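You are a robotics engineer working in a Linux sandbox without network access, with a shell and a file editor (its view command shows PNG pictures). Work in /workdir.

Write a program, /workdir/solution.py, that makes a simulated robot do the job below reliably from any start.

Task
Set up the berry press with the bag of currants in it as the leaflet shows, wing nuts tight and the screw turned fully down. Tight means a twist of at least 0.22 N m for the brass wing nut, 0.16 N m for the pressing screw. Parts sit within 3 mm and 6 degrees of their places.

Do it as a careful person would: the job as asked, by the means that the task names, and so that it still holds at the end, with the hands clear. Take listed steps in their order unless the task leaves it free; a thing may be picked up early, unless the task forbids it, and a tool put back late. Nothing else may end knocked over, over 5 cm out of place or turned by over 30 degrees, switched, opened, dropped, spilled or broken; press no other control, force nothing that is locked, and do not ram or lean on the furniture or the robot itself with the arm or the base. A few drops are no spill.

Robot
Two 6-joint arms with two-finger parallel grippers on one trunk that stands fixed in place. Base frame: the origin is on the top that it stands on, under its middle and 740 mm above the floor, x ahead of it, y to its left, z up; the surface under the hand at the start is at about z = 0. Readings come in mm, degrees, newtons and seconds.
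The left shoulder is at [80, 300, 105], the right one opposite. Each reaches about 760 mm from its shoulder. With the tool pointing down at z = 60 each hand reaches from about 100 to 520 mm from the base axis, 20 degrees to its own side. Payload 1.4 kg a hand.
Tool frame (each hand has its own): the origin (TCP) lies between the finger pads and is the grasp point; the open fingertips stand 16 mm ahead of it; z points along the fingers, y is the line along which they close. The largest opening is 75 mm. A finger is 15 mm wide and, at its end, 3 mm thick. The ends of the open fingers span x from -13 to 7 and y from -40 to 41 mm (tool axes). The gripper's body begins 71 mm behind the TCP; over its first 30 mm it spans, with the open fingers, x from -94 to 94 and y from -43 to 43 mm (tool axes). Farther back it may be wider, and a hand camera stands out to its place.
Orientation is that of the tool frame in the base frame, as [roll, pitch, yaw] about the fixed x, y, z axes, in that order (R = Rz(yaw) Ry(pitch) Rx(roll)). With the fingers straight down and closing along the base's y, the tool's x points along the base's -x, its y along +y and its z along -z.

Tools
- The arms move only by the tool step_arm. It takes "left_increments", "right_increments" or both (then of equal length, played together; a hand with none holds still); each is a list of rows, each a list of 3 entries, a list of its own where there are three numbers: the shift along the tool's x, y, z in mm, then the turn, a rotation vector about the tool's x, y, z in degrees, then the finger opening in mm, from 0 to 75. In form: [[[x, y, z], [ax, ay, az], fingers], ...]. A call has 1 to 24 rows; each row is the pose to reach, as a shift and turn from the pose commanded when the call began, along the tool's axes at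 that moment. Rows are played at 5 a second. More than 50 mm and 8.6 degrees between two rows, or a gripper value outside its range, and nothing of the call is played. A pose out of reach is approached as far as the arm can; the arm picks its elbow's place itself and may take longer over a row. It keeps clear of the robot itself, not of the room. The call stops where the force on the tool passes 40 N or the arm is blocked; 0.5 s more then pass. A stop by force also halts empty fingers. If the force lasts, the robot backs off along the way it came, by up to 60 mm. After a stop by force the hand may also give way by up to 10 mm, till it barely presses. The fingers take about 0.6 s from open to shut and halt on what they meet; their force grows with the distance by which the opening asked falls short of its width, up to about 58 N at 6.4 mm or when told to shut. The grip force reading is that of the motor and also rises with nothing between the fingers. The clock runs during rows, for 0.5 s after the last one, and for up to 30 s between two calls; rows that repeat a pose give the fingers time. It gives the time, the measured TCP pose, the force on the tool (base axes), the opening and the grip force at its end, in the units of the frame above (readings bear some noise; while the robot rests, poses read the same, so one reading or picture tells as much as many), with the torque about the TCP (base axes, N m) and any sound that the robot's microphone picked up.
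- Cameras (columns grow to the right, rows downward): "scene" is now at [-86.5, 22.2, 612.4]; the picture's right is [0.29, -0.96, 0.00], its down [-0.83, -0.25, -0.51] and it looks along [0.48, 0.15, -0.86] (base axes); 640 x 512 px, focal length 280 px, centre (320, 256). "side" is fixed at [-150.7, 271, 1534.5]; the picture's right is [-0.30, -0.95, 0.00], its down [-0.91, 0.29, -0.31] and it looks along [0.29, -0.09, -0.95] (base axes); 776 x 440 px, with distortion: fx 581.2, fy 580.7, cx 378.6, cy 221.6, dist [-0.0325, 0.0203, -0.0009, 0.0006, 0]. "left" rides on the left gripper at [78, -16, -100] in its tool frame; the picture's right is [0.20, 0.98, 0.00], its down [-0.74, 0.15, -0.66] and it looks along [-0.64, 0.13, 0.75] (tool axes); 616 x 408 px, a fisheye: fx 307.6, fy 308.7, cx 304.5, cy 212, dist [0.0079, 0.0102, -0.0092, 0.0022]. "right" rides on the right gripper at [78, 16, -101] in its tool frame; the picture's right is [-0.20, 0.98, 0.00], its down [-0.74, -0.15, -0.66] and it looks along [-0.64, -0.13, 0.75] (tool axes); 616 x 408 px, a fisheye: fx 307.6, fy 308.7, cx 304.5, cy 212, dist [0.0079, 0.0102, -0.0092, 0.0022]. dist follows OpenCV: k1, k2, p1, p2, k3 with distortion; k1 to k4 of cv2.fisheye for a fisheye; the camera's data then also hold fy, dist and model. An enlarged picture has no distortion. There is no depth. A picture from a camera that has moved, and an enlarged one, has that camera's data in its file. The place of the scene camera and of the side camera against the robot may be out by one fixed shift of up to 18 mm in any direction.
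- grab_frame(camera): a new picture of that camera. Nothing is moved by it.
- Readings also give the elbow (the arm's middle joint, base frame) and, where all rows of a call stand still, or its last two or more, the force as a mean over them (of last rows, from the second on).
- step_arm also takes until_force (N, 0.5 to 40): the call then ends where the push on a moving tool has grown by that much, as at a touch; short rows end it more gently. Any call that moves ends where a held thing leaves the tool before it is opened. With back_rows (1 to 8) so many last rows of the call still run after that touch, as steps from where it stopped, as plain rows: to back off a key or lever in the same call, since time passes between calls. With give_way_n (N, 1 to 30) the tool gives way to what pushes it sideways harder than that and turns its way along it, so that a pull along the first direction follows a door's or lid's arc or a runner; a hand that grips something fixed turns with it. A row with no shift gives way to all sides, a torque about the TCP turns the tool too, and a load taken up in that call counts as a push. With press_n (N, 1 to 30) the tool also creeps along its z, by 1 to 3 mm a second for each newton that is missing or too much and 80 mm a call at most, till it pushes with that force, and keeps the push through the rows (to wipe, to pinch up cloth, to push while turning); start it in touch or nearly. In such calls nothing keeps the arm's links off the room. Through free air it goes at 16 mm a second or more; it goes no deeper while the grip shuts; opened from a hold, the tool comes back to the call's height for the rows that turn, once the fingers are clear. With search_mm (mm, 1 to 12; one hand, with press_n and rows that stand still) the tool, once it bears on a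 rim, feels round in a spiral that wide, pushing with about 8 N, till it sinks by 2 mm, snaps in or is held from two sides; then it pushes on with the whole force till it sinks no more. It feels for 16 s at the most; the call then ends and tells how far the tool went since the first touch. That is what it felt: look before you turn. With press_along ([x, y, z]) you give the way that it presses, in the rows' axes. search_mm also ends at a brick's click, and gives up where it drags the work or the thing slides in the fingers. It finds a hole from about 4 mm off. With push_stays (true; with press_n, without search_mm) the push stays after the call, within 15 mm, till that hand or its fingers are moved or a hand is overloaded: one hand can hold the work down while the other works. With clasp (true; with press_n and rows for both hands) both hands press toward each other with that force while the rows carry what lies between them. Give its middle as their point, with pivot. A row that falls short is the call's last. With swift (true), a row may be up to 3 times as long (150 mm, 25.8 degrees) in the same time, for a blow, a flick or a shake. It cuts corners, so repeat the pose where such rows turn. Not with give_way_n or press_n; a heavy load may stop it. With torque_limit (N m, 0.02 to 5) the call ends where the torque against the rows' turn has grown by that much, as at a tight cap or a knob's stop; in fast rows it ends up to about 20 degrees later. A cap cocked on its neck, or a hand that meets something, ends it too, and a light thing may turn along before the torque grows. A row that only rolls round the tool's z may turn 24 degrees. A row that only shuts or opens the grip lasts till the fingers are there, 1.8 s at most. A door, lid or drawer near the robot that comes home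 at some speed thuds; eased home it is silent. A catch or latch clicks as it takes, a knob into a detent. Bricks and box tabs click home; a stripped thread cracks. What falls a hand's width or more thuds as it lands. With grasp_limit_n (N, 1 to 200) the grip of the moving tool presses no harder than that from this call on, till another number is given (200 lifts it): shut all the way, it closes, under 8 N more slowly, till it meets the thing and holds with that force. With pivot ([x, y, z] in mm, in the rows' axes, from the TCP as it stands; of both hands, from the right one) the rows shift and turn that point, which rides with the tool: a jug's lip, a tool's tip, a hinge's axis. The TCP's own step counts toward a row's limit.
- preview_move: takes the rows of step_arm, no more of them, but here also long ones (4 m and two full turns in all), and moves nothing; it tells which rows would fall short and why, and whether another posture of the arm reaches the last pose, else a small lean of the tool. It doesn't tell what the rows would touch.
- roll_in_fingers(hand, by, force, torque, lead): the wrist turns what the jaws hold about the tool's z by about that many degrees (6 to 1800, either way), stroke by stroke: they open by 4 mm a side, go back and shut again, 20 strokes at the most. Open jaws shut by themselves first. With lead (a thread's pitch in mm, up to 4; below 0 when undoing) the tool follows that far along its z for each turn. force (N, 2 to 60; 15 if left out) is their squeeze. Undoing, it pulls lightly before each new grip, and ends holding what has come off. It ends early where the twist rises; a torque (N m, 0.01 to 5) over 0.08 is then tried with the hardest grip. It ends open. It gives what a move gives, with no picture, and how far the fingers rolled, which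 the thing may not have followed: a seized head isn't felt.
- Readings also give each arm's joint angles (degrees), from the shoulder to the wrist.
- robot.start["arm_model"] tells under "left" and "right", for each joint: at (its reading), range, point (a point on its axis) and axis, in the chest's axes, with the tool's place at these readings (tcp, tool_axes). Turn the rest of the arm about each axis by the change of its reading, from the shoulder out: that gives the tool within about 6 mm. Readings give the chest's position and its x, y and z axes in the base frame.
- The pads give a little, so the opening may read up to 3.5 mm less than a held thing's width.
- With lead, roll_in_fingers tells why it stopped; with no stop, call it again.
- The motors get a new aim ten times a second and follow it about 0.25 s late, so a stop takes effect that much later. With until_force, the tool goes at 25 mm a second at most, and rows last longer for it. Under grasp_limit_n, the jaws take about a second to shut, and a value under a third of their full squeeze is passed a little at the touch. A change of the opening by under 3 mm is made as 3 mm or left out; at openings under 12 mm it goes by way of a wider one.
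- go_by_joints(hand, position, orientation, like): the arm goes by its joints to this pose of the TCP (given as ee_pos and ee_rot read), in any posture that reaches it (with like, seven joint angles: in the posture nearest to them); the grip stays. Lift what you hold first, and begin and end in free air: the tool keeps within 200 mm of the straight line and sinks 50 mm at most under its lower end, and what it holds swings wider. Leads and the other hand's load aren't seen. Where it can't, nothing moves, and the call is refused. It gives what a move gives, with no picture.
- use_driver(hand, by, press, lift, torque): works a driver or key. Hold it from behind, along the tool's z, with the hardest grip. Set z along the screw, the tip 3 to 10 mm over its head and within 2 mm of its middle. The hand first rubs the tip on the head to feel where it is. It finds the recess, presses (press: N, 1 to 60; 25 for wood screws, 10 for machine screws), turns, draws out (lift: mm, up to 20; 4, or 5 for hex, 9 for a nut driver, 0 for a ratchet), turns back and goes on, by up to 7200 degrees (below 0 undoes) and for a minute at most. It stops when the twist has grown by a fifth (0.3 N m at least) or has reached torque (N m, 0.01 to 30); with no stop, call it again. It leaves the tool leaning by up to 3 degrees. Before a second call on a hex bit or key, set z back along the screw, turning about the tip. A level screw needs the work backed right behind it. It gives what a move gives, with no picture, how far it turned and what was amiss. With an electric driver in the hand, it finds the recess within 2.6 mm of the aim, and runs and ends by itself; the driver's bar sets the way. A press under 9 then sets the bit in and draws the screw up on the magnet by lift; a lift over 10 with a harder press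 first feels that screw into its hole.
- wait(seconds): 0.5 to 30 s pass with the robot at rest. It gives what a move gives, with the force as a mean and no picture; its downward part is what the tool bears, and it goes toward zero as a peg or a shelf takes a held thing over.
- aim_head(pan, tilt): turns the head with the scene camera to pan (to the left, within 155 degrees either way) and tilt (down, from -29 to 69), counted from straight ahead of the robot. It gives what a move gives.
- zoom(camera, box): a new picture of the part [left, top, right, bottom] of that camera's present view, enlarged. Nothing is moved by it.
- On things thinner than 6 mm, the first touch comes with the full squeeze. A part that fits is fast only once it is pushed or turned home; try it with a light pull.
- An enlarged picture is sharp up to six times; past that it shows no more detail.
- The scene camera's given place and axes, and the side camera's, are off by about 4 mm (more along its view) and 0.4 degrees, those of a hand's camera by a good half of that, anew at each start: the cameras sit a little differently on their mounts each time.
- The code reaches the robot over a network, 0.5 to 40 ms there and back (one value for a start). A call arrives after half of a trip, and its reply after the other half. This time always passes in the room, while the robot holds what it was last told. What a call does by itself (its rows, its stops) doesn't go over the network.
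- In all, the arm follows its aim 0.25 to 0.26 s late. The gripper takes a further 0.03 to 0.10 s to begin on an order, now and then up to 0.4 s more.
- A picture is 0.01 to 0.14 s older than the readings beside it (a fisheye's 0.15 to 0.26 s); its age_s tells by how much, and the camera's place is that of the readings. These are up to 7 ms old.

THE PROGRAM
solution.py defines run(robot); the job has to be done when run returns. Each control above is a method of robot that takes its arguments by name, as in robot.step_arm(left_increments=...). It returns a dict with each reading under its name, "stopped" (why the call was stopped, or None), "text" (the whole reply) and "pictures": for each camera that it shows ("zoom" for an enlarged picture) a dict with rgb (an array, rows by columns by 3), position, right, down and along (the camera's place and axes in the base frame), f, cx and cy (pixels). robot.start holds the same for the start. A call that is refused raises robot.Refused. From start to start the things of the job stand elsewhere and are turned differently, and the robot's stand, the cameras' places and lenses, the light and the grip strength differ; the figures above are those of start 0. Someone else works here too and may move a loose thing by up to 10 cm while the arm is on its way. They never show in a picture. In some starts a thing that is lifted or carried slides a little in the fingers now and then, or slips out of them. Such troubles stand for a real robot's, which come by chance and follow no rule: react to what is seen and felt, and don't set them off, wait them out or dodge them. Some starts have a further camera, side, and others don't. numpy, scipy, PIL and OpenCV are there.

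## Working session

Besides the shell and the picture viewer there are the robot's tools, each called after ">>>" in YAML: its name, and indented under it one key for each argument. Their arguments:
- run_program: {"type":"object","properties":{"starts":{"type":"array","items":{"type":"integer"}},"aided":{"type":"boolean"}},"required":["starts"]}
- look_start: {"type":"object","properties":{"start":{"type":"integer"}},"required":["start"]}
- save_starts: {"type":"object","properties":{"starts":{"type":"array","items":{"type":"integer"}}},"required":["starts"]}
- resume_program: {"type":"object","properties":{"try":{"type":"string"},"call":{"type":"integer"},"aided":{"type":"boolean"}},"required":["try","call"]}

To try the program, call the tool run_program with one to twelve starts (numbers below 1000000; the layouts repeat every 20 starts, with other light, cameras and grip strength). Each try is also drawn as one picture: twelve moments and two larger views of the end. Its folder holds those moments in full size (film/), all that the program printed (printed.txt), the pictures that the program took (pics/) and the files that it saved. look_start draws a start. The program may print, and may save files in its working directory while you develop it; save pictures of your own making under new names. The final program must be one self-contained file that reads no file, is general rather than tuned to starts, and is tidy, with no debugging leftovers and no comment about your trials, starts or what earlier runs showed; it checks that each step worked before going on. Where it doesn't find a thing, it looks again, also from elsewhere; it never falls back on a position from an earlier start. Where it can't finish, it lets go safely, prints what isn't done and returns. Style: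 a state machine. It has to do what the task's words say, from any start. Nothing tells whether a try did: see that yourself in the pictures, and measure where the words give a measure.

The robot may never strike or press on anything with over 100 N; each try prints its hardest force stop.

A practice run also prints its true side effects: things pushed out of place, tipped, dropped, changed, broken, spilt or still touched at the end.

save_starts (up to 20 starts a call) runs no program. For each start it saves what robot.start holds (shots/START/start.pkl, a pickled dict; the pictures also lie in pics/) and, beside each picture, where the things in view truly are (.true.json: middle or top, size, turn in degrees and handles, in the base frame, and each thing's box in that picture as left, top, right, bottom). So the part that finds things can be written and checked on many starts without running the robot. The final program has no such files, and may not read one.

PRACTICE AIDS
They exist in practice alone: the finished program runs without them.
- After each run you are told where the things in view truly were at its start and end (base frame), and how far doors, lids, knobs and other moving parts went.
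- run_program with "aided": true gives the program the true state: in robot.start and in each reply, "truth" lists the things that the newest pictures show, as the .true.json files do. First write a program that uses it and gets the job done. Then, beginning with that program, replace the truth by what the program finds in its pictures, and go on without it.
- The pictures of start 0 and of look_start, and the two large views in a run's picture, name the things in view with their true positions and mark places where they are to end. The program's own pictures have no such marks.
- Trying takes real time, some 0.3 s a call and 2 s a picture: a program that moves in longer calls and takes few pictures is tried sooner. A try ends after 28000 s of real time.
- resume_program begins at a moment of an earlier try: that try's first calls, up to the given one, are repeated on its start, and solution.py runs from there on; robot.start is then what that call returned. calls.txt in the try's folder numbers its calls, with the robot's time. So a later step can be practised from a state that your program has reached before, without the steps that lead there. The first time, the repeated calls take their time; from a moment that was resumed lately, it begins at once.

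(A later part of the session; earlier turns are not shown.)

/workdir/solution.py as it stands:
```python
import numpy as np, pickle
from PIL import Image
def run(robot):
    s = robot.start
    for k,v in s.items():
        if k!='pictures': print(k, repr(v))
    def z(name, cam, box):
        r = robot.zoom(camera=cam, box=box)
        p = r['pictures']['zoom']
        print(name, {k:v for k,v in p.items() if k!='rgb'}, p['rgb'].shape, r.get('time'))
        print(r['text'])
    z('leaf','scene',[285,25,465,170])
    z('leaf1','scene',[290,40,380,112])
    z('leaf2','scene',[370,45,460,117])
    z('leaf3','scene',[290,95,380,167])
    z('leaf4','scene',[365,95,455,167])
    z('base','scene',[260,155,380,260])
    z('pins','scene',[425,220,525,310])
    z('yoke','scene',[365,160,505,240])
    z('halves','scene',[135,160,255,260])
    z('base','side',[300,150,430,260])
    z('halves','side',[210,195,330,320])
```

View /workdir/m.png

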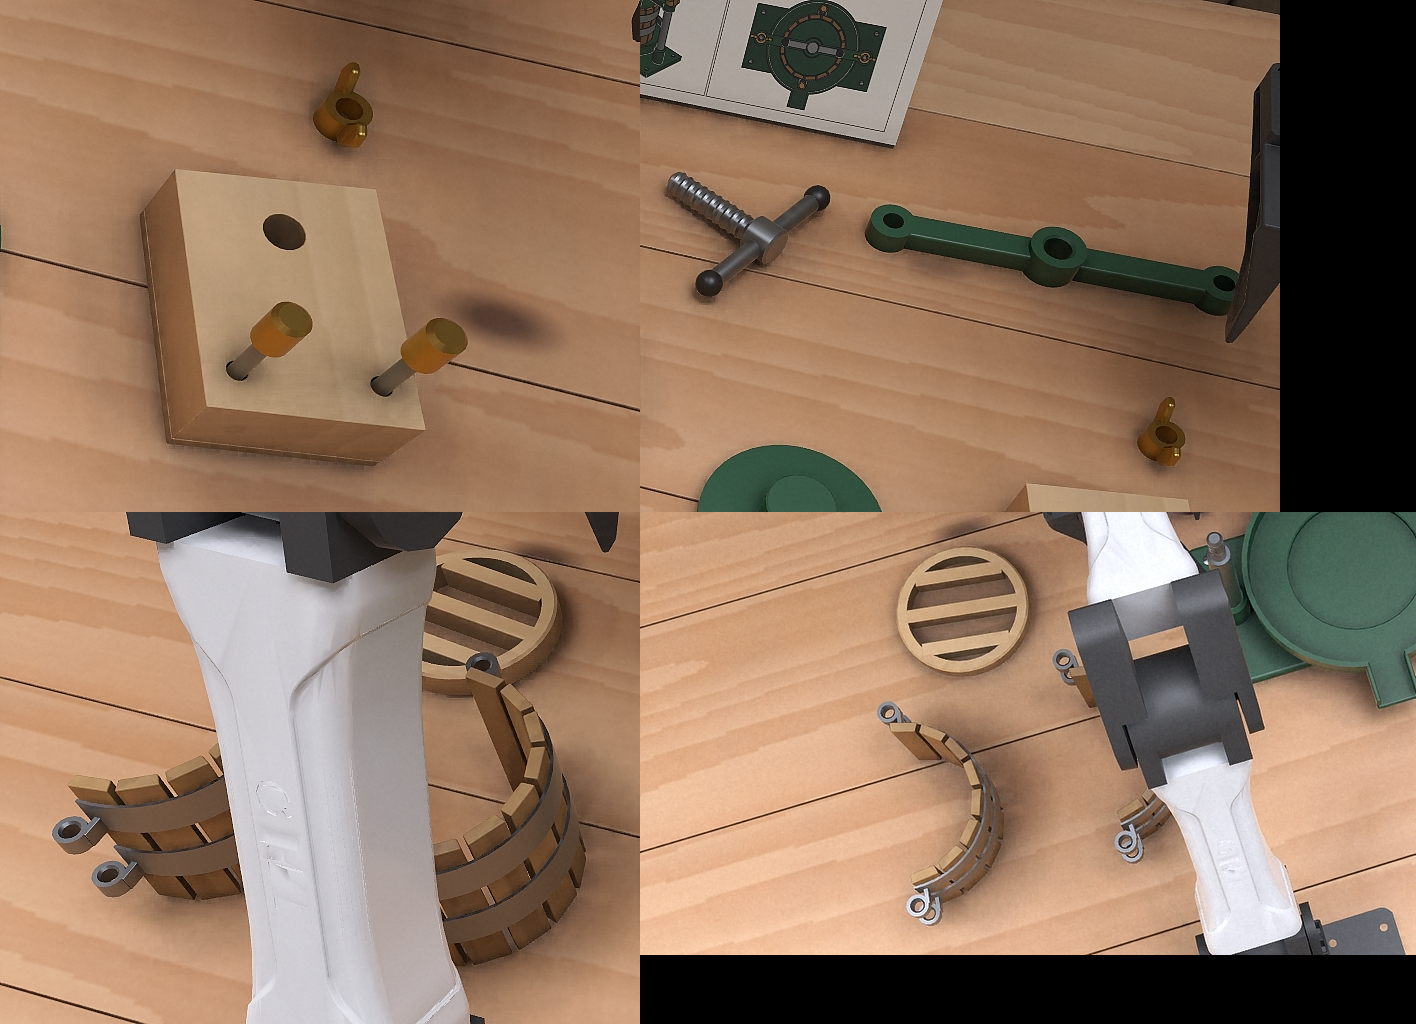

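View /workdir/m0.png

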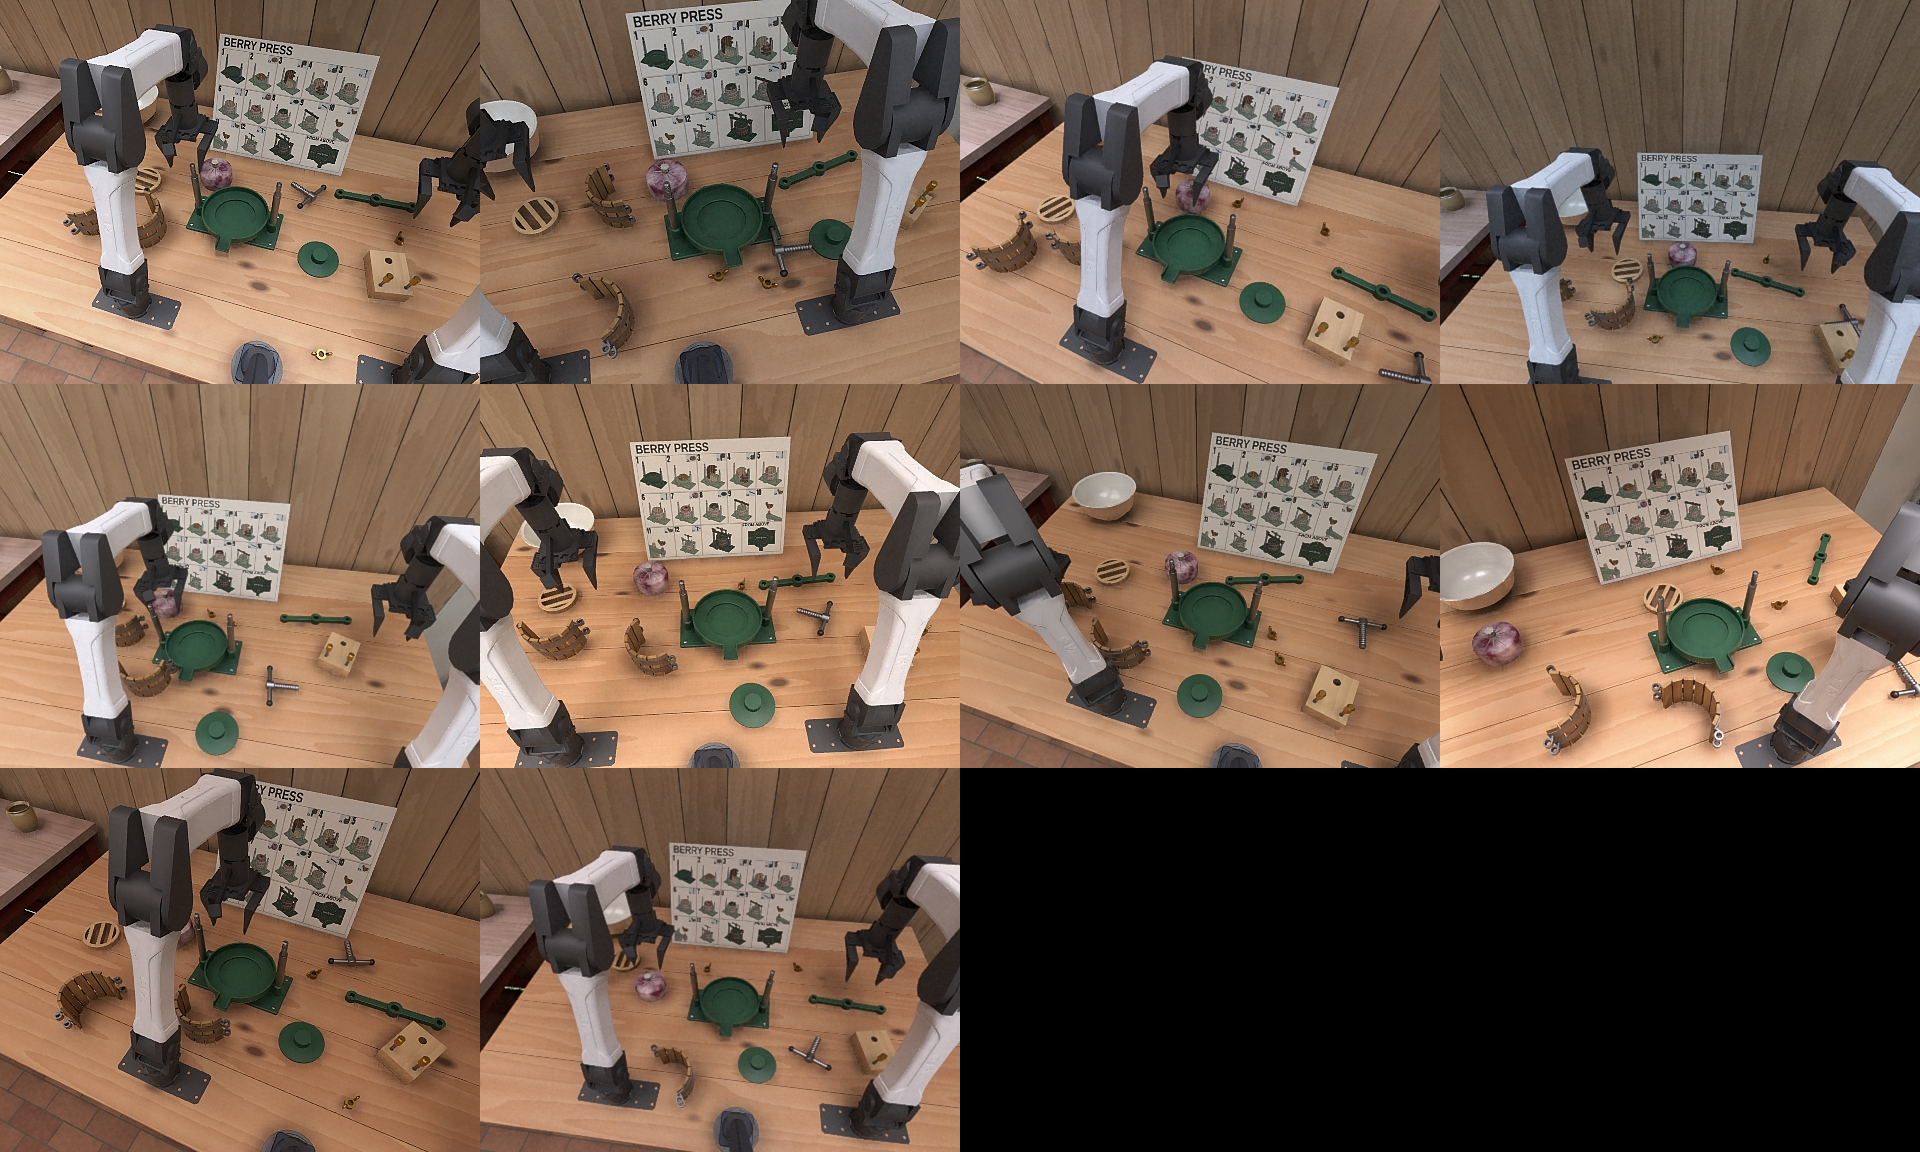

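View /workdir/m1.png

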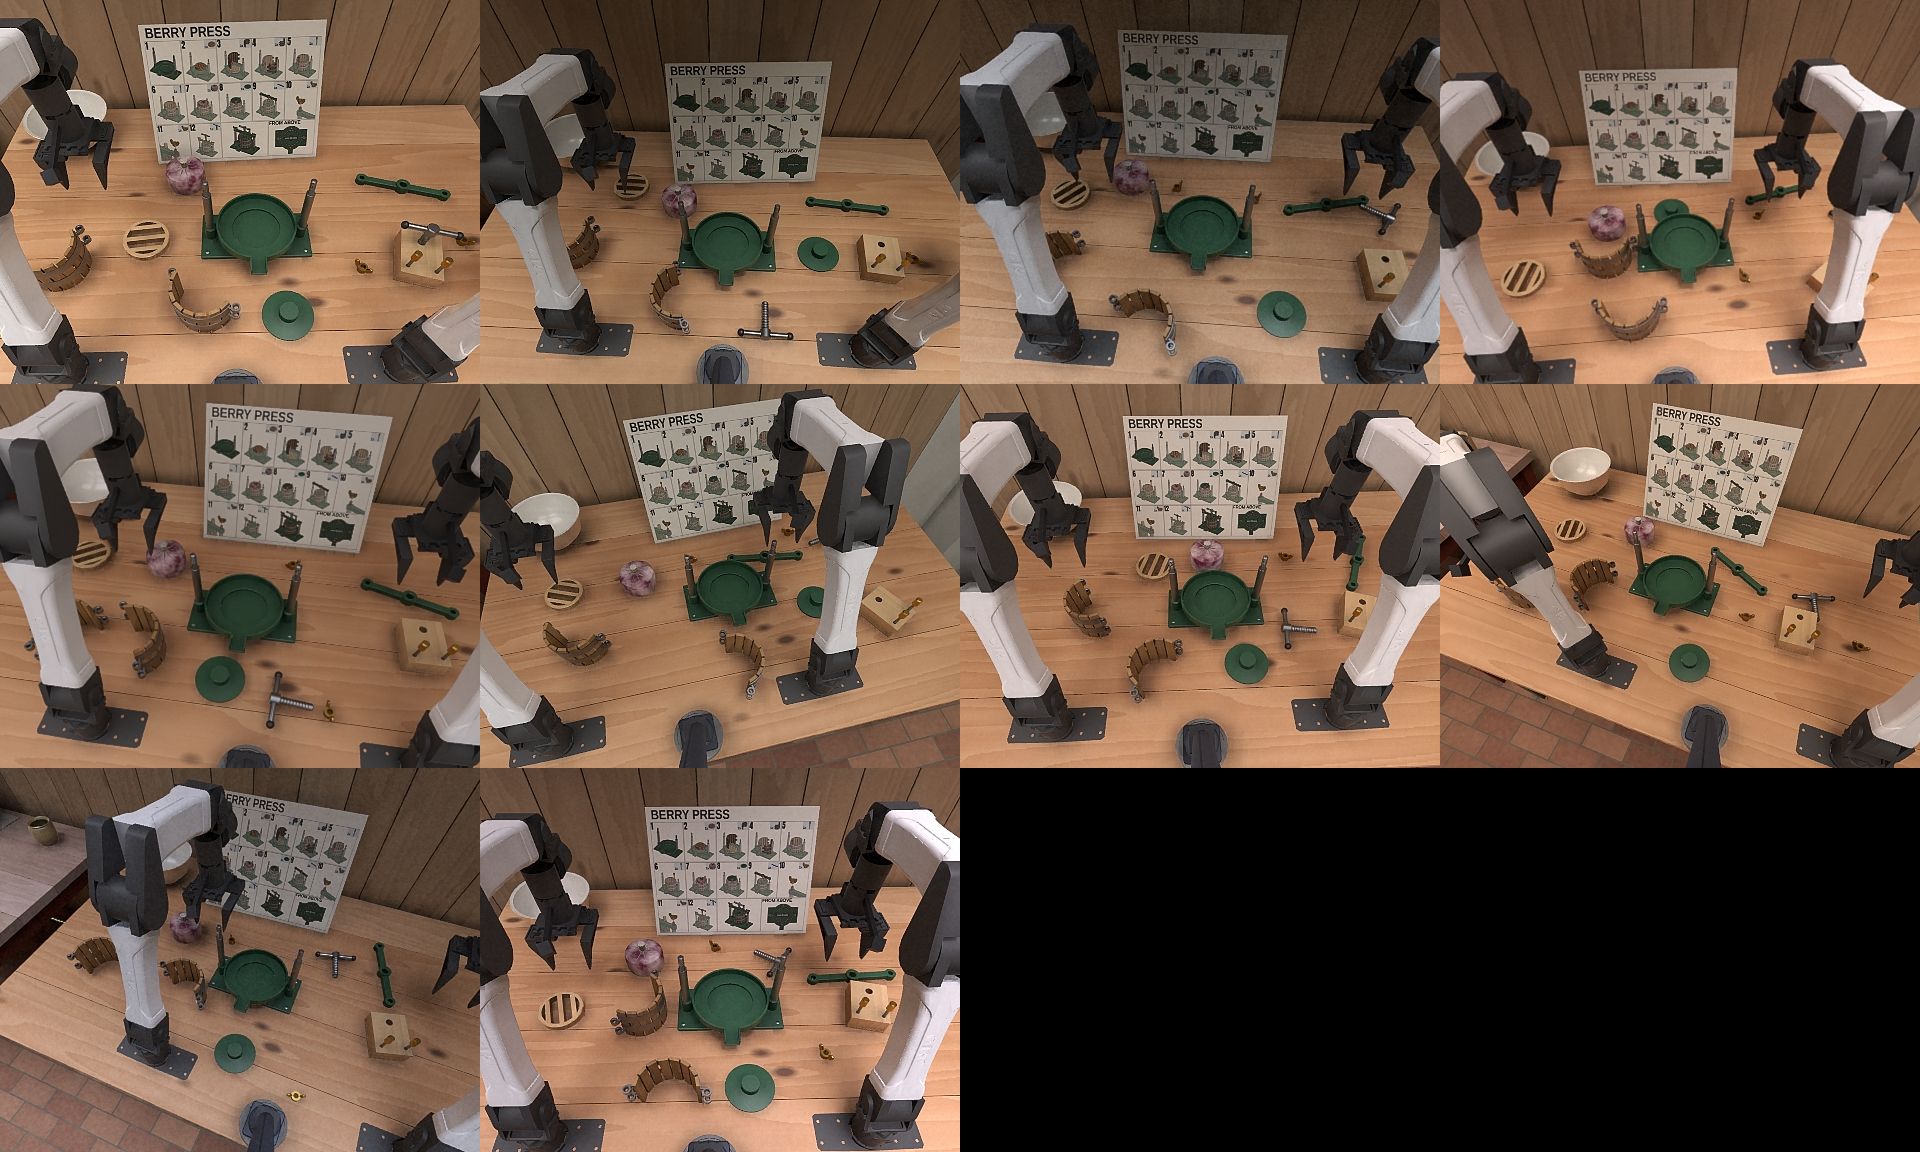

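```bash
cd /workdir; mkdir -p dev; cat > dev/k0.py <<'EOF'
import pickle,json,glob,numpy as np
from scipy.spatial.transform import Rotation as Ro
np.set_printoptions(precision=2,suppress=True,linewidth=160)
sz={}
for s in range(20):
    for f in glob.glob(f'shots/{s}/pics/*.true.json'):
        for t in json.load(open(f))['things']:
            sz.setdefault(t['name'],set()).add(tuple(t['size']))
print(sz)
for side in ('left','right'):
    out=[]
    for s in range(20):
        d=pickle.load(open(f'shots/{s}/start.pkl','rb'))
        m=d['arm_model'][side]
        P=np.array(m['point']);A=np.array(m['axis']);q=np.array(m['at'])
        pts=np.vstack([P,m['tcp']]); ax=np.vstack([A,m['tool_axes']])
        ref=np.array([0,0,0,90,90,90,0.])
        for j in range(6,-1,-1):
            if j==2: continue
            R=Ro.from_rotvec(A[j]/np.linalg.norm(A[j])*np.radians(ref[j]-q[j])).as_matrix()
            pts[j+1:]=(pts[j+1:]-P[j])@R.T+P[j]; ax[j+1:]=ax[j+1:]@R.T
        out.append(np.vstack([pts,ax]))
    out=np.array(out); print(side); print(np.hstack([out.mean(0),out.std(0)]))
for s in range(20):
    d=pickle.load(open(f'shots/{s}/start.pkl','rb'))
    o=[]
    for side in ('left','right'):
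        p=d['pictures'][side]; R=Ro.from_euler('xyz',d[side+'_ee_rot'],degrees=True).as_matrix()
        o+=[R.T@(p['position']-d[side+'_ee_pos']),R.T@p['along'],p['f'],p['cx'],p['cy'],p['rgb'].shape]
    if s<4: print(s,*o,p['dist'])
EOF
python3 dev/k0.py; which gcc g++ cc; python3 -c "import numba" ; python3 -c "import torch"; python3 -c "import matplotlib; print('mpl')"; pip list 2>/dev/null | head -40
```

```text
{'wooden drain grid': {(103.0, 100.0, 16.0)}, 'stave basket half': {(68.0, 158.0, 90.0)}, 'brass-headed pin': {(15.0, 15.0, 82.0)}, 'tied bag of currants': {(96.0, 94.0, 73.0)}, 'green pressing disc': {(103.0, 103.0, 28.0)}, 'green yoke': {(228.0, 34.0, 18.0)}, 'brass wing nut': {(44.0, 21.0, 22.0)}, 'pressing screw': {(121.0, 23.0, 86.0)}, 'pin holder': {(84.0, 110.0, 40.0)}, 'berry press leaflet': {(420.0, 193.0, 265.0)}, 'must basin': {(210.0, 200.0, 86.0)}}
left
[[ 60.   300.   -40.9    0.     0.     0.  ]
 [ 80.   299.98   0.     0.01   0.02   0.  ]
 [ 80.   299.98   0.     0.01   0.02   0.  ]
 [ 79.98 299.97 264.03   0.03   0.03   0.03]
 [324.97 299.97 324.03   0.03   0.04   0.03]
 [364.49 300.01 250.04   0.03   0.03   0.03]
 [324.99 300.   214.73   0.03   0.03   0.03]
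 [280.97 300.    83.74   0.04   0.03   0.04]
 [  0.     0.    -1.     0.     0.     0.  ]
 [  0.     1.     0.     0.     0.     0.  ]
 [  0.     0.     0.     0.     0.     0.  ]
 [  0.     1.     0.     0.     0.     0.  ]
 [  0.     1.     0.     0.     0.     0.  ]
 [  1.    -0.     0.     0.     0.     0.  ]
 [ -0.     0.     1.     0.     0.     0.  ]
 [ -1.    -0.    -0.     0.     0.     0.  ]
 [ -0.     1.     0.     0.     0.     0.  ]
 [  0.    -0.    -1.     0.     0.     0.  ]]
right
[[  60.   -300.    -40.9     0.      0.      0.  ]
 [  79.99 -299.98    0.      0.01    0.01    0.  ]
 [  79.99 -299.98    0.      0.01    0.01    0.  ]
 [  79.99 -299.98  264.04    0.03    0.03    0.03]
 [ 324.98 -299.98  324.03    0.03    0.04    0.03]
 [ 364.48 -299.99  250.03    0.04    0.03    0.04]
 [ 324.99 -299.98  214.73    0.04    0.04    0.03]
 [ 280.99 -299.99   83.72    0.03    0.03    0.04]
 [   0.      0.      1.      0.      0.      0.  ]
 [   0.      1.      0.      0.      0.      0.  ]
 [   0.      0.      0.      0.      0.      0.  ]
 [   0.      1.      0.      0.      0.      0.  ]
 [   0.      1.     -0.      0.      0.      0.  ]
 [  -1.      0.     -0.      0.      0.      0.  ]
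 [   0.      0.     -1.      0.      0.      0.  ]
 [  -1.      0.     -0.      0.      0.      0.  ]
 [   0.      1.      0.      0.      0.      0.  ]
 [   0.      0.     -1.      0.      0.      0.  ]]
0 [  78.08  -16.29 -100.49] [-0.64  0.13  0.75] 307.6 304.5 212.0 (408, 616, 3) [  78.94   17.11 -100.49] [-0.64 -0.13  0.75] 307.6 304.5 212.0 (408, 616, 3) [ 0.01  0.01 -0.01  0.  ]
1 [  78.5   -16.75 -101.09] [-0.64  0.13  0.75] 307.6 304.5 212.0 (408, 616, 3) [  75.92   15.79 -100.48] [-0.64 -0.13  0.75] 307.6 304.5 212.0 (408, 616, 3) [ 0.01  0.01 -0.01  0.  ]
2 [  78.36  -16.01 -100.73] [-0.64  0.13  0.75] 307.6 304.5 212.0 (408, 616, 3) [  78.28   14.88 -100.89] [-0.64 -0.13  0.75] 307.6 304.5 212.0 (408, 616, 3) [ 0.01  0.01 -0.01  0.  ]
3 [  78.43  -16.42 -100.69] [-0.64  0.13  0.75] 307.6 304.5 212.0 (408, 616, 3) [  76.88   16.26 -100.59] [-0.64 -0.13  0.75] 307.6 304.5 212.0 (408, 616, 3) [ 0.01  0.01 -0.01  0.  ]which: no gcc in (/usr/local/sbin:/usr/local/bin:/usr/sbin:/usr/bin:/sbin:/bin)
which: no g++ in (/usr/local/sbin:/usr/local/bin:/usr/sbin:/usr/bin:/sbin:/bin)
which: no cc in (/usr/local/sbin:/usr/local/bin:/usr/sbin:/usr/bin:/sbin:/bin)
Traceback (most recent call last):
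  File "<string>", line 1, in <module>
    import numba
ModuleNotFoundError: No module named 'numba'
Traceback (most recent call last):
  File "<string>", line 1, in <module>
    import torch
ModuleNotFoundError: No module named 'torch'
Traceback (most recent call last):
  File "<string>", line 1, in <module>
    import matplotlib; print('mpl')
    ^^^^^^^^^^^^^^^^^
ModuleNotFoundError: No module named 'matplotlib'
```

```bash
cd /workdir; cat > dev/kin.py <<'EOF'
import numpy as np
from scipy.spatial.transform import Rotation

SIDE = {"left": 1.0, "right": -1.0}
X, Y, Z = np.eye(3)
def unit(v): return np.asarray(v, float) / np.linalg.norm(v)
def rot(v): return Rotation.from_rotvec(v).as_matrix()
def rotvec(R): return Rotation.from_matrix(R).as_rotvec()
def rx(a):
    c, s = np.cos(np.radians(a)), np.sin(np.radians(a)); return np.array([[1, 0, 0], [0, c, -s], [0, s, c]])
def ry(a):
    c, s = np.cos(np.radians(a)), np.sin(np.radians(a)); return np.array([[c, 0, s], [0, 1, 0], [-s, 0, c]])
def rz(a):
    c, s = np.cos(np.radians(a)), np.sin(np.radians(a)); return np.array([[c, -s, 0], [s, c, 0], [0, 0, 1]])
def pose(R=None, p=(0, 0, 0)):
    T = np.eye(4)
    if R is not None: T[:3, :3] = R
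    T[:3, 3] = p
    return T
def inv(T): return pose(T[:3, :3].T, -T[:3, :3].T @ T[:3, 3])
DOWN = np.diag([-1.0, 1.0, -1.0])
LO = np.array([-148, -88, 2, -88, -88, -118.]); HI = np.array([148, 118, 175, 88, 88, 118.])
def joints(hand, q):
    s = SIDE[hand]
    return np.array([-s * q[0], q[1], q[3], q[4], s * (q[5] - 90), s * q[6]])
def fk(hand, q):
    T = pose(rz(q[0]), (60, 300 * SIDE[hand], 105))
    T = T @ pose(ry(q[1]), (20, 0, 0))
    T = T @ pose(ry(q[2] - 90), (0, 0, 264))
    T = T @ pose(ry(q[3] - 90), (245, 0, 60))
    T = T @ pose(rx(q[4]), (0, 0, -74))
    T = T @ pose(rz(q[5]))
    return T @ pose(DOWN, (-44, 0, -166.3))
def ik(hand, T):
    R = T[:3, :3] @ DOWN
    w = T[:3, 3] - R @ np.array([-44, 0, -166.3]) - np.array([60, 300 * SIDE[hand], 105])
    a = np.degrees(np.arctan2(w[1], w[0]))
    M = rz(-a) @ R
    e = -np.degrees(np.arcsin(np.clip(M[1, 2], -1, 1)))
    p = np.degrees(np.arctan2(M[0, 2], M[2, 2]))
    f = np.degrees(np.arctan2(M[1, 0], M[1, 1]))
    u = np.hypot(w[0], w[1]) - 20 + 74 * np.sin(np.radians(p)); v = w[2] + 74 * np.cos(np.radians(p))
    L1, L2 = 264, np.hypot(245, 60); D = np.hypot(u, v)
    c = (D * D - L1 * L1 - L2 * L2) / (2 * L1 * L2)
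    if abs(c) > 1: return None
    k = np.arccos(c)
    b = np.degrees(np.arctan2(u, v) - np.arctan2(L2 * np.sin(k), L1 + L2 * np.cos(k)))
    c = np.degrees(k + np.arctan2(60, 245))
    return np.array([a, b, c, p + 180 - b - c, e, f])
def ok(q, m=2): return q is not None and np.all(q > LO + m) and np.all(q < HI - m)
def read_pose(r, hand): return pose(Rotation.from_euler('xyz', r[hand + '_ee_rot'], degrees=True).as_matrix(), r[hand + '_ee_pos'])
EOF
cat > dev/k1.py <<'EOF'
import sys,pickle; sys.path.insert(0,'dev')
from kin import *
np.set_printoptions(precision=2,suppress=True,linewidth=160)
for s in (0,6,7):
    d=pickle.load(open(f'shots/{s}/start.pkl','rb'))
    for h in SIDE:
        q=joints(h,d[h+'_joint angles']);T=read_pose(d,h)
        print(q,ik(h,T),fk(h,q)[:3,3]-T[:3,3],np.degrees(rotvec(fk(h,q)[:3,:3]@T[:3,:3].T)))
# least lean per distance and height
print('min lean (roll range) by dist/height')
for z in (20,60,100,150,180,210,240,270):
    row=[]
    for r in range(200,721,40):
        best=None
        for lean in range(0,91,3):
            n=[roll for roll in range(-110,111,10) if ok(ik('right',pose(ry(-lean)@rz(roll)@DOWN,(60+r,-300,z))))]
            if 0 in n: best=lean;break
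        row.append(f'{best if best is not None else "-":>3}')
    print(f'{z:3}',*row)
print('   ',*range(200,721,40))
EOF
python3 dev/k1.py
cat dev/kin.py > solution.py; cat >> solution.py <<'EOF'
import time, os
def run(robot):
    np.set_printoptions(precision=2,suppress=True,linewidth=160)
    print(os.getcwd(), os.cpu_count())
    def show(tag,r,h,C=None):
        T=read_pose(r,h)
        print(tag,'t',r['time'],'stop',r['stopped'],T[:3,3], '' if C is None else (T[:3,3]-C[:3,3], np.degrees(rotvec(T[:3,:3]@C[:3,:3].T))), r[h+'_ft_force'],r[h+'_moment'],list(r['pictures']), round(time.time()-t0,1))
    t0=time.time()
    h='right'
    C=pose(DOWN,(380,-300,150))
    r=robot.go_by_joints(hand=h,position=C[:3,3].tolist(),orientation=[180,0,180]); print(r['text']); show('gbj',r,h,C)
    def move(T,g=75,**kw):
        nonlocal C
        D=inv(C)@T; v=rotvec(D[:3,:3])
        n=max(1,int(np.ceil(max(np.linalg.norm(D[:3,3])/30,np.degrees(np.linalg.norm(v))/8))))
        rows=[[(D[:3,3]*k/n).tolist(),(np.degrees(v)*k/n).tolist(),g] for k in range(1,n+1)]
        r=robot.step_arm(**{h+'_increments':rows},**kw); C=T
        show('mv',r,h,C); return r
    r=move(pose(DOWN,(380,-200,150))); print(r['text'])
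    for d in [(0,0,0),(1,0,0),(1,0,0),(1,0,0),(1,0,0),(-1,0,0),(-1,0,0),(-1,0,0),(-1,0,0),(0,1,0),(0,1,0),(0,1,0),(0,1,0),(0,-1,0),(0,-1,0),(0,-1,0),(0,-1,0),(0,0,1),(0,0,1),(0,0,1),(0,0,1),(0,0,-1),(0,0,-1),(0,0,-1),(0,0,-1)]:
        move(pose(None,np.array(d)*2.)@C)
    r=robot.wait(seconds=2); show('wait',r,h,C)
    for k,R in enumerate([DOWN, rz(60)@DOWN, rz(110)@DOWN, rz(60)@ry(-50)@DOWN, rz(60)@ry(-50)@rz(90)@DOWN]):
        move(pose(R,(300,-100,150)))
        robot.zoom(camera='scene',box=[340,80,560,280]); print('zoom',round(time.time()-t0,1))
        robot.zoom(camera='side',box=[380,100,600,270])
    r=robot.preview_move(right_increments=[[[0,0,400],[0,0,0],75]]); print(r['text'])
    r=robot.aim_head(pan=0,tilt=60); print(r['text'], list(r['pictures']))
EOF
```

```text
[-0.3 24.7 74.7 80.4 -0.3  0.4] [-0.32 24.76 74.56 80.48 -0.3   0.42] [-0.24  0.15 -0.22] [-0.  0. -0.]
[ 0.2 24.9 72.7 82.2  0.3 -0.5] [ 0.23 24.91 72.66 82.23  0.3  -0.53] [-0.03 -0.16 -0.12] [0. 0. 0.]
[ 53.5   2.5 102.9  74.7   0.4 -53.3] [ 53.49   2.49 102.92  74.67   0.44 -53.29] [ 0.04 -0.08  0.03] [-0.04 -0.02  0.  ]
[ 0.3 24.8 72.9 82.   0.2 -0.4] [ 0.27 24.75 72.94 82.01  0.2  -0.47] [ 0.22  0.16 -0.14] [0.  0.  0.1]
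[-0.2 25.  71.8 83.  -0.2  0.6] [-0.25 24.95 71.84 83.   -0.2   0.55] [ 0.19  0.28 -0.12] [-0.   0.   0.1]
[-59.    1.2 102.1  76.4  -0.1  58.7] [-59.02   1.17 102.13  76.39  -0.07  58.72] [ 0.06 -0.08  0.02] [-0.01  0.03 -0.  ]
min lean (roll range) by dist/height
 20   0   0   0   0   0   0   0   6  15  24  33  42  51  63
 60   0   0   0   0   0   0   0   9  18  27  36  45  54  66
100   0   0   0   0   0   0   6  12  21  30  39  48  57  66
150   0   0   0   0   3   9  15  21  27  36  45  51  60  72
180   3   3   6   6   9  15  18  24  33  39  48  57  66  75
210  12  12  12  12  15  18  24  30  36  45  51  60  69  78
240  21  18  18  18  21  24  27  33  42  48  57  63  72  84
270  30  27  24  27  27  30  33  39  45  54  60  69  75  87
    200 240 280 320 360 400 440 480 520 560 600 640 680 720
```

>>> run_program:
  starts: [0]

```text
start 0: the program ran to its end; ended at 36 s after 45 calls; force stops 0; side effects: none; picture: runs/003_start0/film.png
truly, at the start (base frame, mm): wooden drain grid middle [413.0, 452.0, 8.0], turned -98.0 degrees; stave basket half middle [258.0, 351.0, 45.0], turned 93.0 degrees; stave basket half middle [253.0, 495.0, 45.0], turned 85.0 degrees; brass-headed pin middle [248.0, -223.0, 47.0], turned -80.0 degrees; brass-headed pin middle [258.0, -279.0, 47.0], turned -80.0 degrees; tied bag of currants middle [484.0, 250.0, 37.0], turned 4.0 degrees; green pressing disc middle [298.0, -83.0, 14.0], turned 94.0 degrees; green yoke middle [535.0, -211.0, 9.0], turned -88.0 degrees; brass wing nut middle [68.0, -123.0, 11.0], turned 105.0 degrees; brass wing nut middle [414.0, -279.0, 11.0], turned 6.0 degrees; pressing screw middle [510.0, -7.0, 10.0], turned -31.0 degrees; pin holder middle [291.0, -245.0, 20.0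], turned -80.0 degrees; berry press leaflet middle [703.0, 104.0, 133.0], turned -90.0 degrees
truly, at the end (base frame, mm): wooden drain grid middle [413.0, 452.0, 8.0], turned -98.0 degrees; stave basket half middle [258.0, 351.0, 45.0], turned 93.0 degrees; stave basket half middle [253.0, 495.0, 45.0], turned 85.0 degrees; brass-headed pin middle [248.0, -223.0, 47.0], turned -80.0 degrees; brass-headed pin middle [258.0, -279.0, 47.0], turned -80.0 degrees; tied bag of currants middle [484.0, 250.0, 37.0], turned 4.0 degrees; green pressing disc middle [298.0, -83.0, 14.0], turned 94.0 degrees; green yoke middle [535.0, -211.0, 9.0], turned -88.0 degrees; brass wing nut middle [68.0, -123.0, 11.0], turned 105.0 degrees; brass wing nut middle [414.0, -279.0, 11.0], turned 6.0 degrees; pressing screw middle [510.0, -7.0, 10.0], turned -31.0 degrees; pin holder middle [291.0, -245.0, 20.0], turned -80.0 degrees; berry press leaflet middle [703.0, 104.0, 133.0], turned -90.0 degrees
3] [] 11.6
mv t 17.0 stop None [ 380.  -198.9  155.1] (array([ 0. ,  1.1, -0.9]), array([ 0.2, -0.1, -0.3])) [0.3, -0.1, -0.3] [0.03, -0.03, -0.07] [] 12.1
mv t 17.8 stop None [ 379.9 -198.9  155.1] (array([-0.1,  1.1, -2.9]), array([ 0.2, -0.1, -0.3])) [-1.4, 1.1, -0.7] [0.06, -0.02, -0.05] [] 12.6
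mv t 18.5 stop None [ 379.7 -198.9  154.7] (array([-0.3,  1.1, -1.3]), array([ 0.2, -0. , -0.3])) [4.8, 1.2, 1.1] [0.04, 0.01, -0.04] [] 13.1
mv t 19.2 stop None [ 379.4 -198.9  153.9] (array([-0.6,  1.1, -0.1]), array([ 0.1,  0.1, -0.2])) [1.8, 0.4, 0.3] [0.0, -0.01, -0.04] [] 13.6
mv t 20.0 stop None [ 379.  -199.2  151.2] (array([-1. ,  0.8, -0.8]), array([ 0.1,  0.3, -0.2])) [4.6, 1.1, 2.6] [0.04, 0.03, -0.02] [] 14.1
mv t 20.7 stop None [ 378.7 -199.1  149.7] (array([-1.3,  0.9, -0.3]), array([ 0.1,  0.3, -0.2])) [1.7, 0.7, -0.2] [0.02, 0.02, -0.03] [] 14.6
wait t 23.2 stop None [ 378.7 -199.1  149.7] (array([-1.3,  0.9, -0.3]), array([ 0.1,  0.3, -0.2])) [2.1, 0.9, 0.0] [0.02, 0.02, -0.02] [] 16.2
mv t 24.8 stop None [298.7 -99.9 150.5] (array([-1.3,  0.1,  0.5]), array([0.1, 0.3, 0.2])) [4.7, 2.8, 2.6] [0.02, 0.02, 0.03] [] 17.2
zoom 17.7
mv t 27.0 stop None [ 300.  -100.2  149.4] (array([ 0. , -0.2, -0.6]), array([-0.04,  0.14, -0.6 ])) [2.3, 2.2, 0.1] [-0.05, 0.02, -0.01] [] 19.4
zoom 20.0
mv t 29.0 stop None [300.  -99.5 150.1] (array([0. , 0.5, 0.1]), array([-0.29,  0.21, -0.5 ])) [2.2, 2.2, 0.7] [-0.01, -0.01, -0.06] [] 21.9
zoom 22.4
mv t 31.4 stop None [ 299.9 -101.1  149.5] (array([-0.1, -1.1, -0.5]), array([-0.37, -0.24,  0.14])) [2.5, 1.8, 2.2] [-0.05, 0.0, -0.04] [] 24.7
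zoom 25.1
mv t 34.5 stop None [ 299.5 -100.5  149. ] (array([-0.5, -0.5, -1. ]), array([ 0.11,  0.4 , -0.2 ])) [2.0, 1.9, 2.0] [-0.06, 0.09, -0.04] [] 27.5
zoom 28.1
every row is in reach
time: 35.8
left_ee_pos: [398.9, 296.8, 123.8]
left_ee_rot: [-179.7, 0.3, -179.9]
left_ft_force: [-0.1, -0.5, 0.4]
left_moment: [0.01, -0.03, 0.04]
left_finger_gap: 75.1
left_grasp_force: 0.0
left_joint angles: [0.3, 24.7, 0.0, 74.7, 80.4, 89.7, 0.4]
left_elbow: [190.0, 299.0, 345.0]
right_ee_pos: [299.4, -100.6, 148.7]
right_ee_rot: [-130.2, 0.4, -30.2]
right_ft_force: [1.0, -0.6, 0.8]
right_moment: [0.0, 0.03, -0.04]
right_finger_gap: 75.1
right_grasp_force: 0.1
right_joint angles: [38.9, -34.4, 0.0, 142.0, 24.5, 73.9, -103.6]
right_elbow: [-40.0, -380.9, 322.8]
chest position: [0.2, -0.0, 105.0]
chest axes: [[1.0, 0.0, 0.0], [0.0, 1.0, 0.0], [0.0, 0.0, 1.0]]
head pan, tilt: [-0.1, 60.0] []
```

```bash
cd /workdir; grep -v '^left_\|^right_\|^chest\|^head' runs/003_start0/printed.txt | head -36 | cut -c1-170; python3 -c "
from PIL import Image
import glob
fs=sorted(glob.glob('runs/003_start0/pics/*zoom.png'))
W=Image.new('RGB',(5*400,320+228))
for k,f in enumerate(fs):
    im=Image.open(f); im=im.resize((400,int(400*im.height/im.width)))
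    W.paste(im,((k//2)*400,(k%2)*320))
W.save('m.png')"
```

```text
/workdir/runs/003_start0 2
time: 0.8
gbj t 0.8 stop None [ 380.8 -299.   148.9] (array([ 0.8,  1. , -1.1]), array([ 0.2,  0.2, -0.1])) [-3.6, 0.8, -1.5] [0.0, -0.06, -0.06] [] 0.6
mv t 2.2 stop None [ 380.3 -199.8  150.5] (array([0.3, 0.2, 0.5]), array([0.4, 0.1, 0.4])) [-5.5, -1.3, -3.7] [0.04, -0.04, 0.07] [] 1.4
time: 2.2
right joints allow a turn about the tool's z of: [100.0, -140.0]
mv t 2.9 stop None [ 380.4 -199.8  150.5] (array([0.4, 0.2, 0.5]), array([0.4, 0. , 0.4])) [-4.4, -1.6, -1.8] [0.04, -0.02, 0.03] [] 1.9
mv t 3.6 stop None [ 382.1 -199.2  150.8] (array([0.1, 0.8, 0.8]), array([0.4, 0. , 0.4])) [-5.4, -1.5, -3.1] [0.0, -0.01, 0.05] [] 2.4
mv t 4.4 stop None [ 384.6 -199.4  150.9] (array([0.6, 0.6, 0.9]), array([0.4, 0. , 0.3])) [-4.6, -0.8, -2.7] [0.03, -0.02, 0.0] [] 3.0
mv t 5.1 stop None [ 386.3 -199.2  150. ] (array([0.3, 0.8, 0. ]), array([0.4, 0. , 0.2])) [-4.3, -0.6, -1.7] [0.03, 0.02, 0.0] [] 3.5
mv t 5.8 stop None [ 388.5 -198.8  150.5] (array([0.5, 1.2, 0.5]), array([0.4, 0. , 0.2])) [-5.7, -0.4, -2.5] [0.03, -0.07, 0.01] [] 4.2
mv t 6.6 stop None [ 387.6 -199.1  150.1] (array([1.6, 0.9, 0.1]), array([0.4, 0.2, 0.2])) [6.1, 0.9, 2.7] [0.05, 0.01, 0.04] [] 4.7
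mv t 7.3 stop None [ 385.  -199.2  149.7] (array([ 1. ,  0.8, -0.3]), array([0.3, 0.4, 0.3])) [4.7, 1.1, 2.3] [0.01, 0.03, 0.04] [] 5.3
mv t 8.1 stop None [ 381.9 -200.2  150. ] (array([-0.1, -0.2,  0. ]), array([0.3, 0.5, 0.3])) [2.9, 0.3, 1.1] [0.04, 0.04, 0.01] [] 5.8
mv t 8.8 stop None [ 379.4 -200.3  149.1] (array([-0.6, -0.3, -0.9]), array([0.2, 0.6, 0.3])) [5.7, 0.8, 1.5] [0.07, 0.07, 0.01] [] 6.3
mv t 9.5 stop None [ 379.6 -198.4  149.7] (array([-0.4, -0.4, -0.3]), array([0.3, 0.5, 0.3])) [-1.2, -0.8, -1.7] [-0.01, -0.05, 0.04] [] 6.8
mv t 10.3 stop None [ 379.6 -196.1  150.6] (array([-0.4, -0.1,  0.6]), array([0.3, 0.3, 0.4])) [-2.4, -1.4, -1.7] [0.02, -0.02, 0.08] [] 7.3
mv t 11.1 stop None [ 379.3 -194.1  150.1] (array([-0.7, -0.1,  0.1]), array([0.3, 0.3, 0.4])) [-2.8, -2.2, -1.5] [0.02, 0.02, 0.06] [] 8.0
mv t 11.8 stop None [ 380.2 -192.4  150.9] (array([ 0.2, -0.4,  0.9]), array([0.4, 0.1, 0.4])) [1.6, -0.3, 1.2] [0.01, 0.02, 0.07] [] 8.5
mv t 12.6 stop None [ 379.4 -193.6  149.8] (array([-0.6,  0.4, -0.2]), array([ 0.1,  0.2, -0. ])) [2.1, -0.1, 0.5] [0.04, 0.04, 0.01] [] 9.0
mv t 13.3 stop None [ 379.2 -195.2  149.8] (array([-0.8,  0.8, -0.2]), array([ 0.1,  0.2, -0.2])) [4.1, 1.6, 2.0] [0.07, 0.0, -0.02] [] 9.5
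mv t 14.1 stop None [ 379.5 -196.8  149.1] (array([-0.5,  1.2, -0.9]), array([ 0.1,  0.3, -0.3])) [3.9, 1.8, 1.5] [0.01, 0.01, -0.04] [] 10.0
mv t 14.8 stop None [ 379.6 -198.3  149.6] (array([-0.4,  1.7, -0.4]), array([ 0.1,  0.2, -0.3])) [3.9, 0.6, 1.6] [0.04, 0.02, -0.04] [] 10.5
mv t 15.5 stop None [ 380.  -198.6  150.8] (array([ 0. ,  1.4, -1.2]), array([ 0.1,  0.2, -0.3])) [-0.9, -0.8, -2.6] [0.04, -0.04, 0.0] [] 11.0
mv t 16.3 stop None [ 379.6 -198.4  152.3] (array([-0.4,  1.6, -1.7]), array([ 0.1,  0.1, -0.3])) [0.3, 0.7, -1.4] [0.06, -0.02, -0.03] [] 11.6
mv t 17.0 stop None [ 380.  -198.9  155.1] (array([ 0. ,  1.1, -0.9]), array([ 0.2, -0.1, -0.3])) [0.3, -0.1, -0.3] [0.03, -0.03, -0.07] [] 12.1
mv t 17.8 stop None [ 379.9 -198.9  155.1] (array([-0.1,  1.1, -2.9]), array([ 0.2, -0.1, -0.3])) [-1.4, 1.1, -0.7] [0.06, -0.02, -0.05] [] 12.6
mv t 18.5 stop None [ 379.7 -198.9  154.7] (array([-0.3,  1.1, -1.3]), array([ 0.2, -0. , -0.3])) [4.8, 1.2, 1.1] [0.04, 0.01, -0.04] [] 13.1
mv t 19.2 stop None [ 379.4 -198.9  153.9] (array([-0.6,  1.1, -0.1]), array([ 0.1,  0.1, -0.2])) [1.8, 0.4, 0.3] [0.0, -0.01, -0.04] [] 13.6
mv t 20.0 stop None [ 379.  -199.2  151.2] (array([-1. ,  0.8, -0.8]), array([ 0.1,  0.3, -0.2])) [4.6, 1.1, 2.6] [0.04, 0.03, -0.02] [] 14.1
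mv t 20.7 stop None [ 378.7 -199.1  149.7] (array([-1.3,  0.9, -0.3]), array([ 0.1,  0.3, -0.2])) [1.7, 0.7, -0.2] [0.02, 0.02, -0.03] [] 14.6
wait t 23.2 stop None [ 378.7 -199.1  149.7] (array([-1.3,  0.9, -0.3]), array([ 0.1,  0.3, -0.2])) [2.1, 0.9, 0.0] [0.02, 0.02, -0.02] [] 16.2
mv t 24.8 stop None [298.7 -99.9 150.5] (array([-1.3,  0.1,  0.5]), array([0.1, 0.3, 0.2])) [4.7, 2.8, 2.6] [0.02, 0.02, 0.03] [] 17.2
zoom 17.7
mv t 27.0 stop None [ 300.  -100.2  149.4] (array([ 0. , -0.2, -0.6]), array([-0.04,  0.14, -0.6 ])) [2.3, 2.2, 0.1] [-0.05, 0.02, -0.01] [] 19.4
zoom 20.0
```

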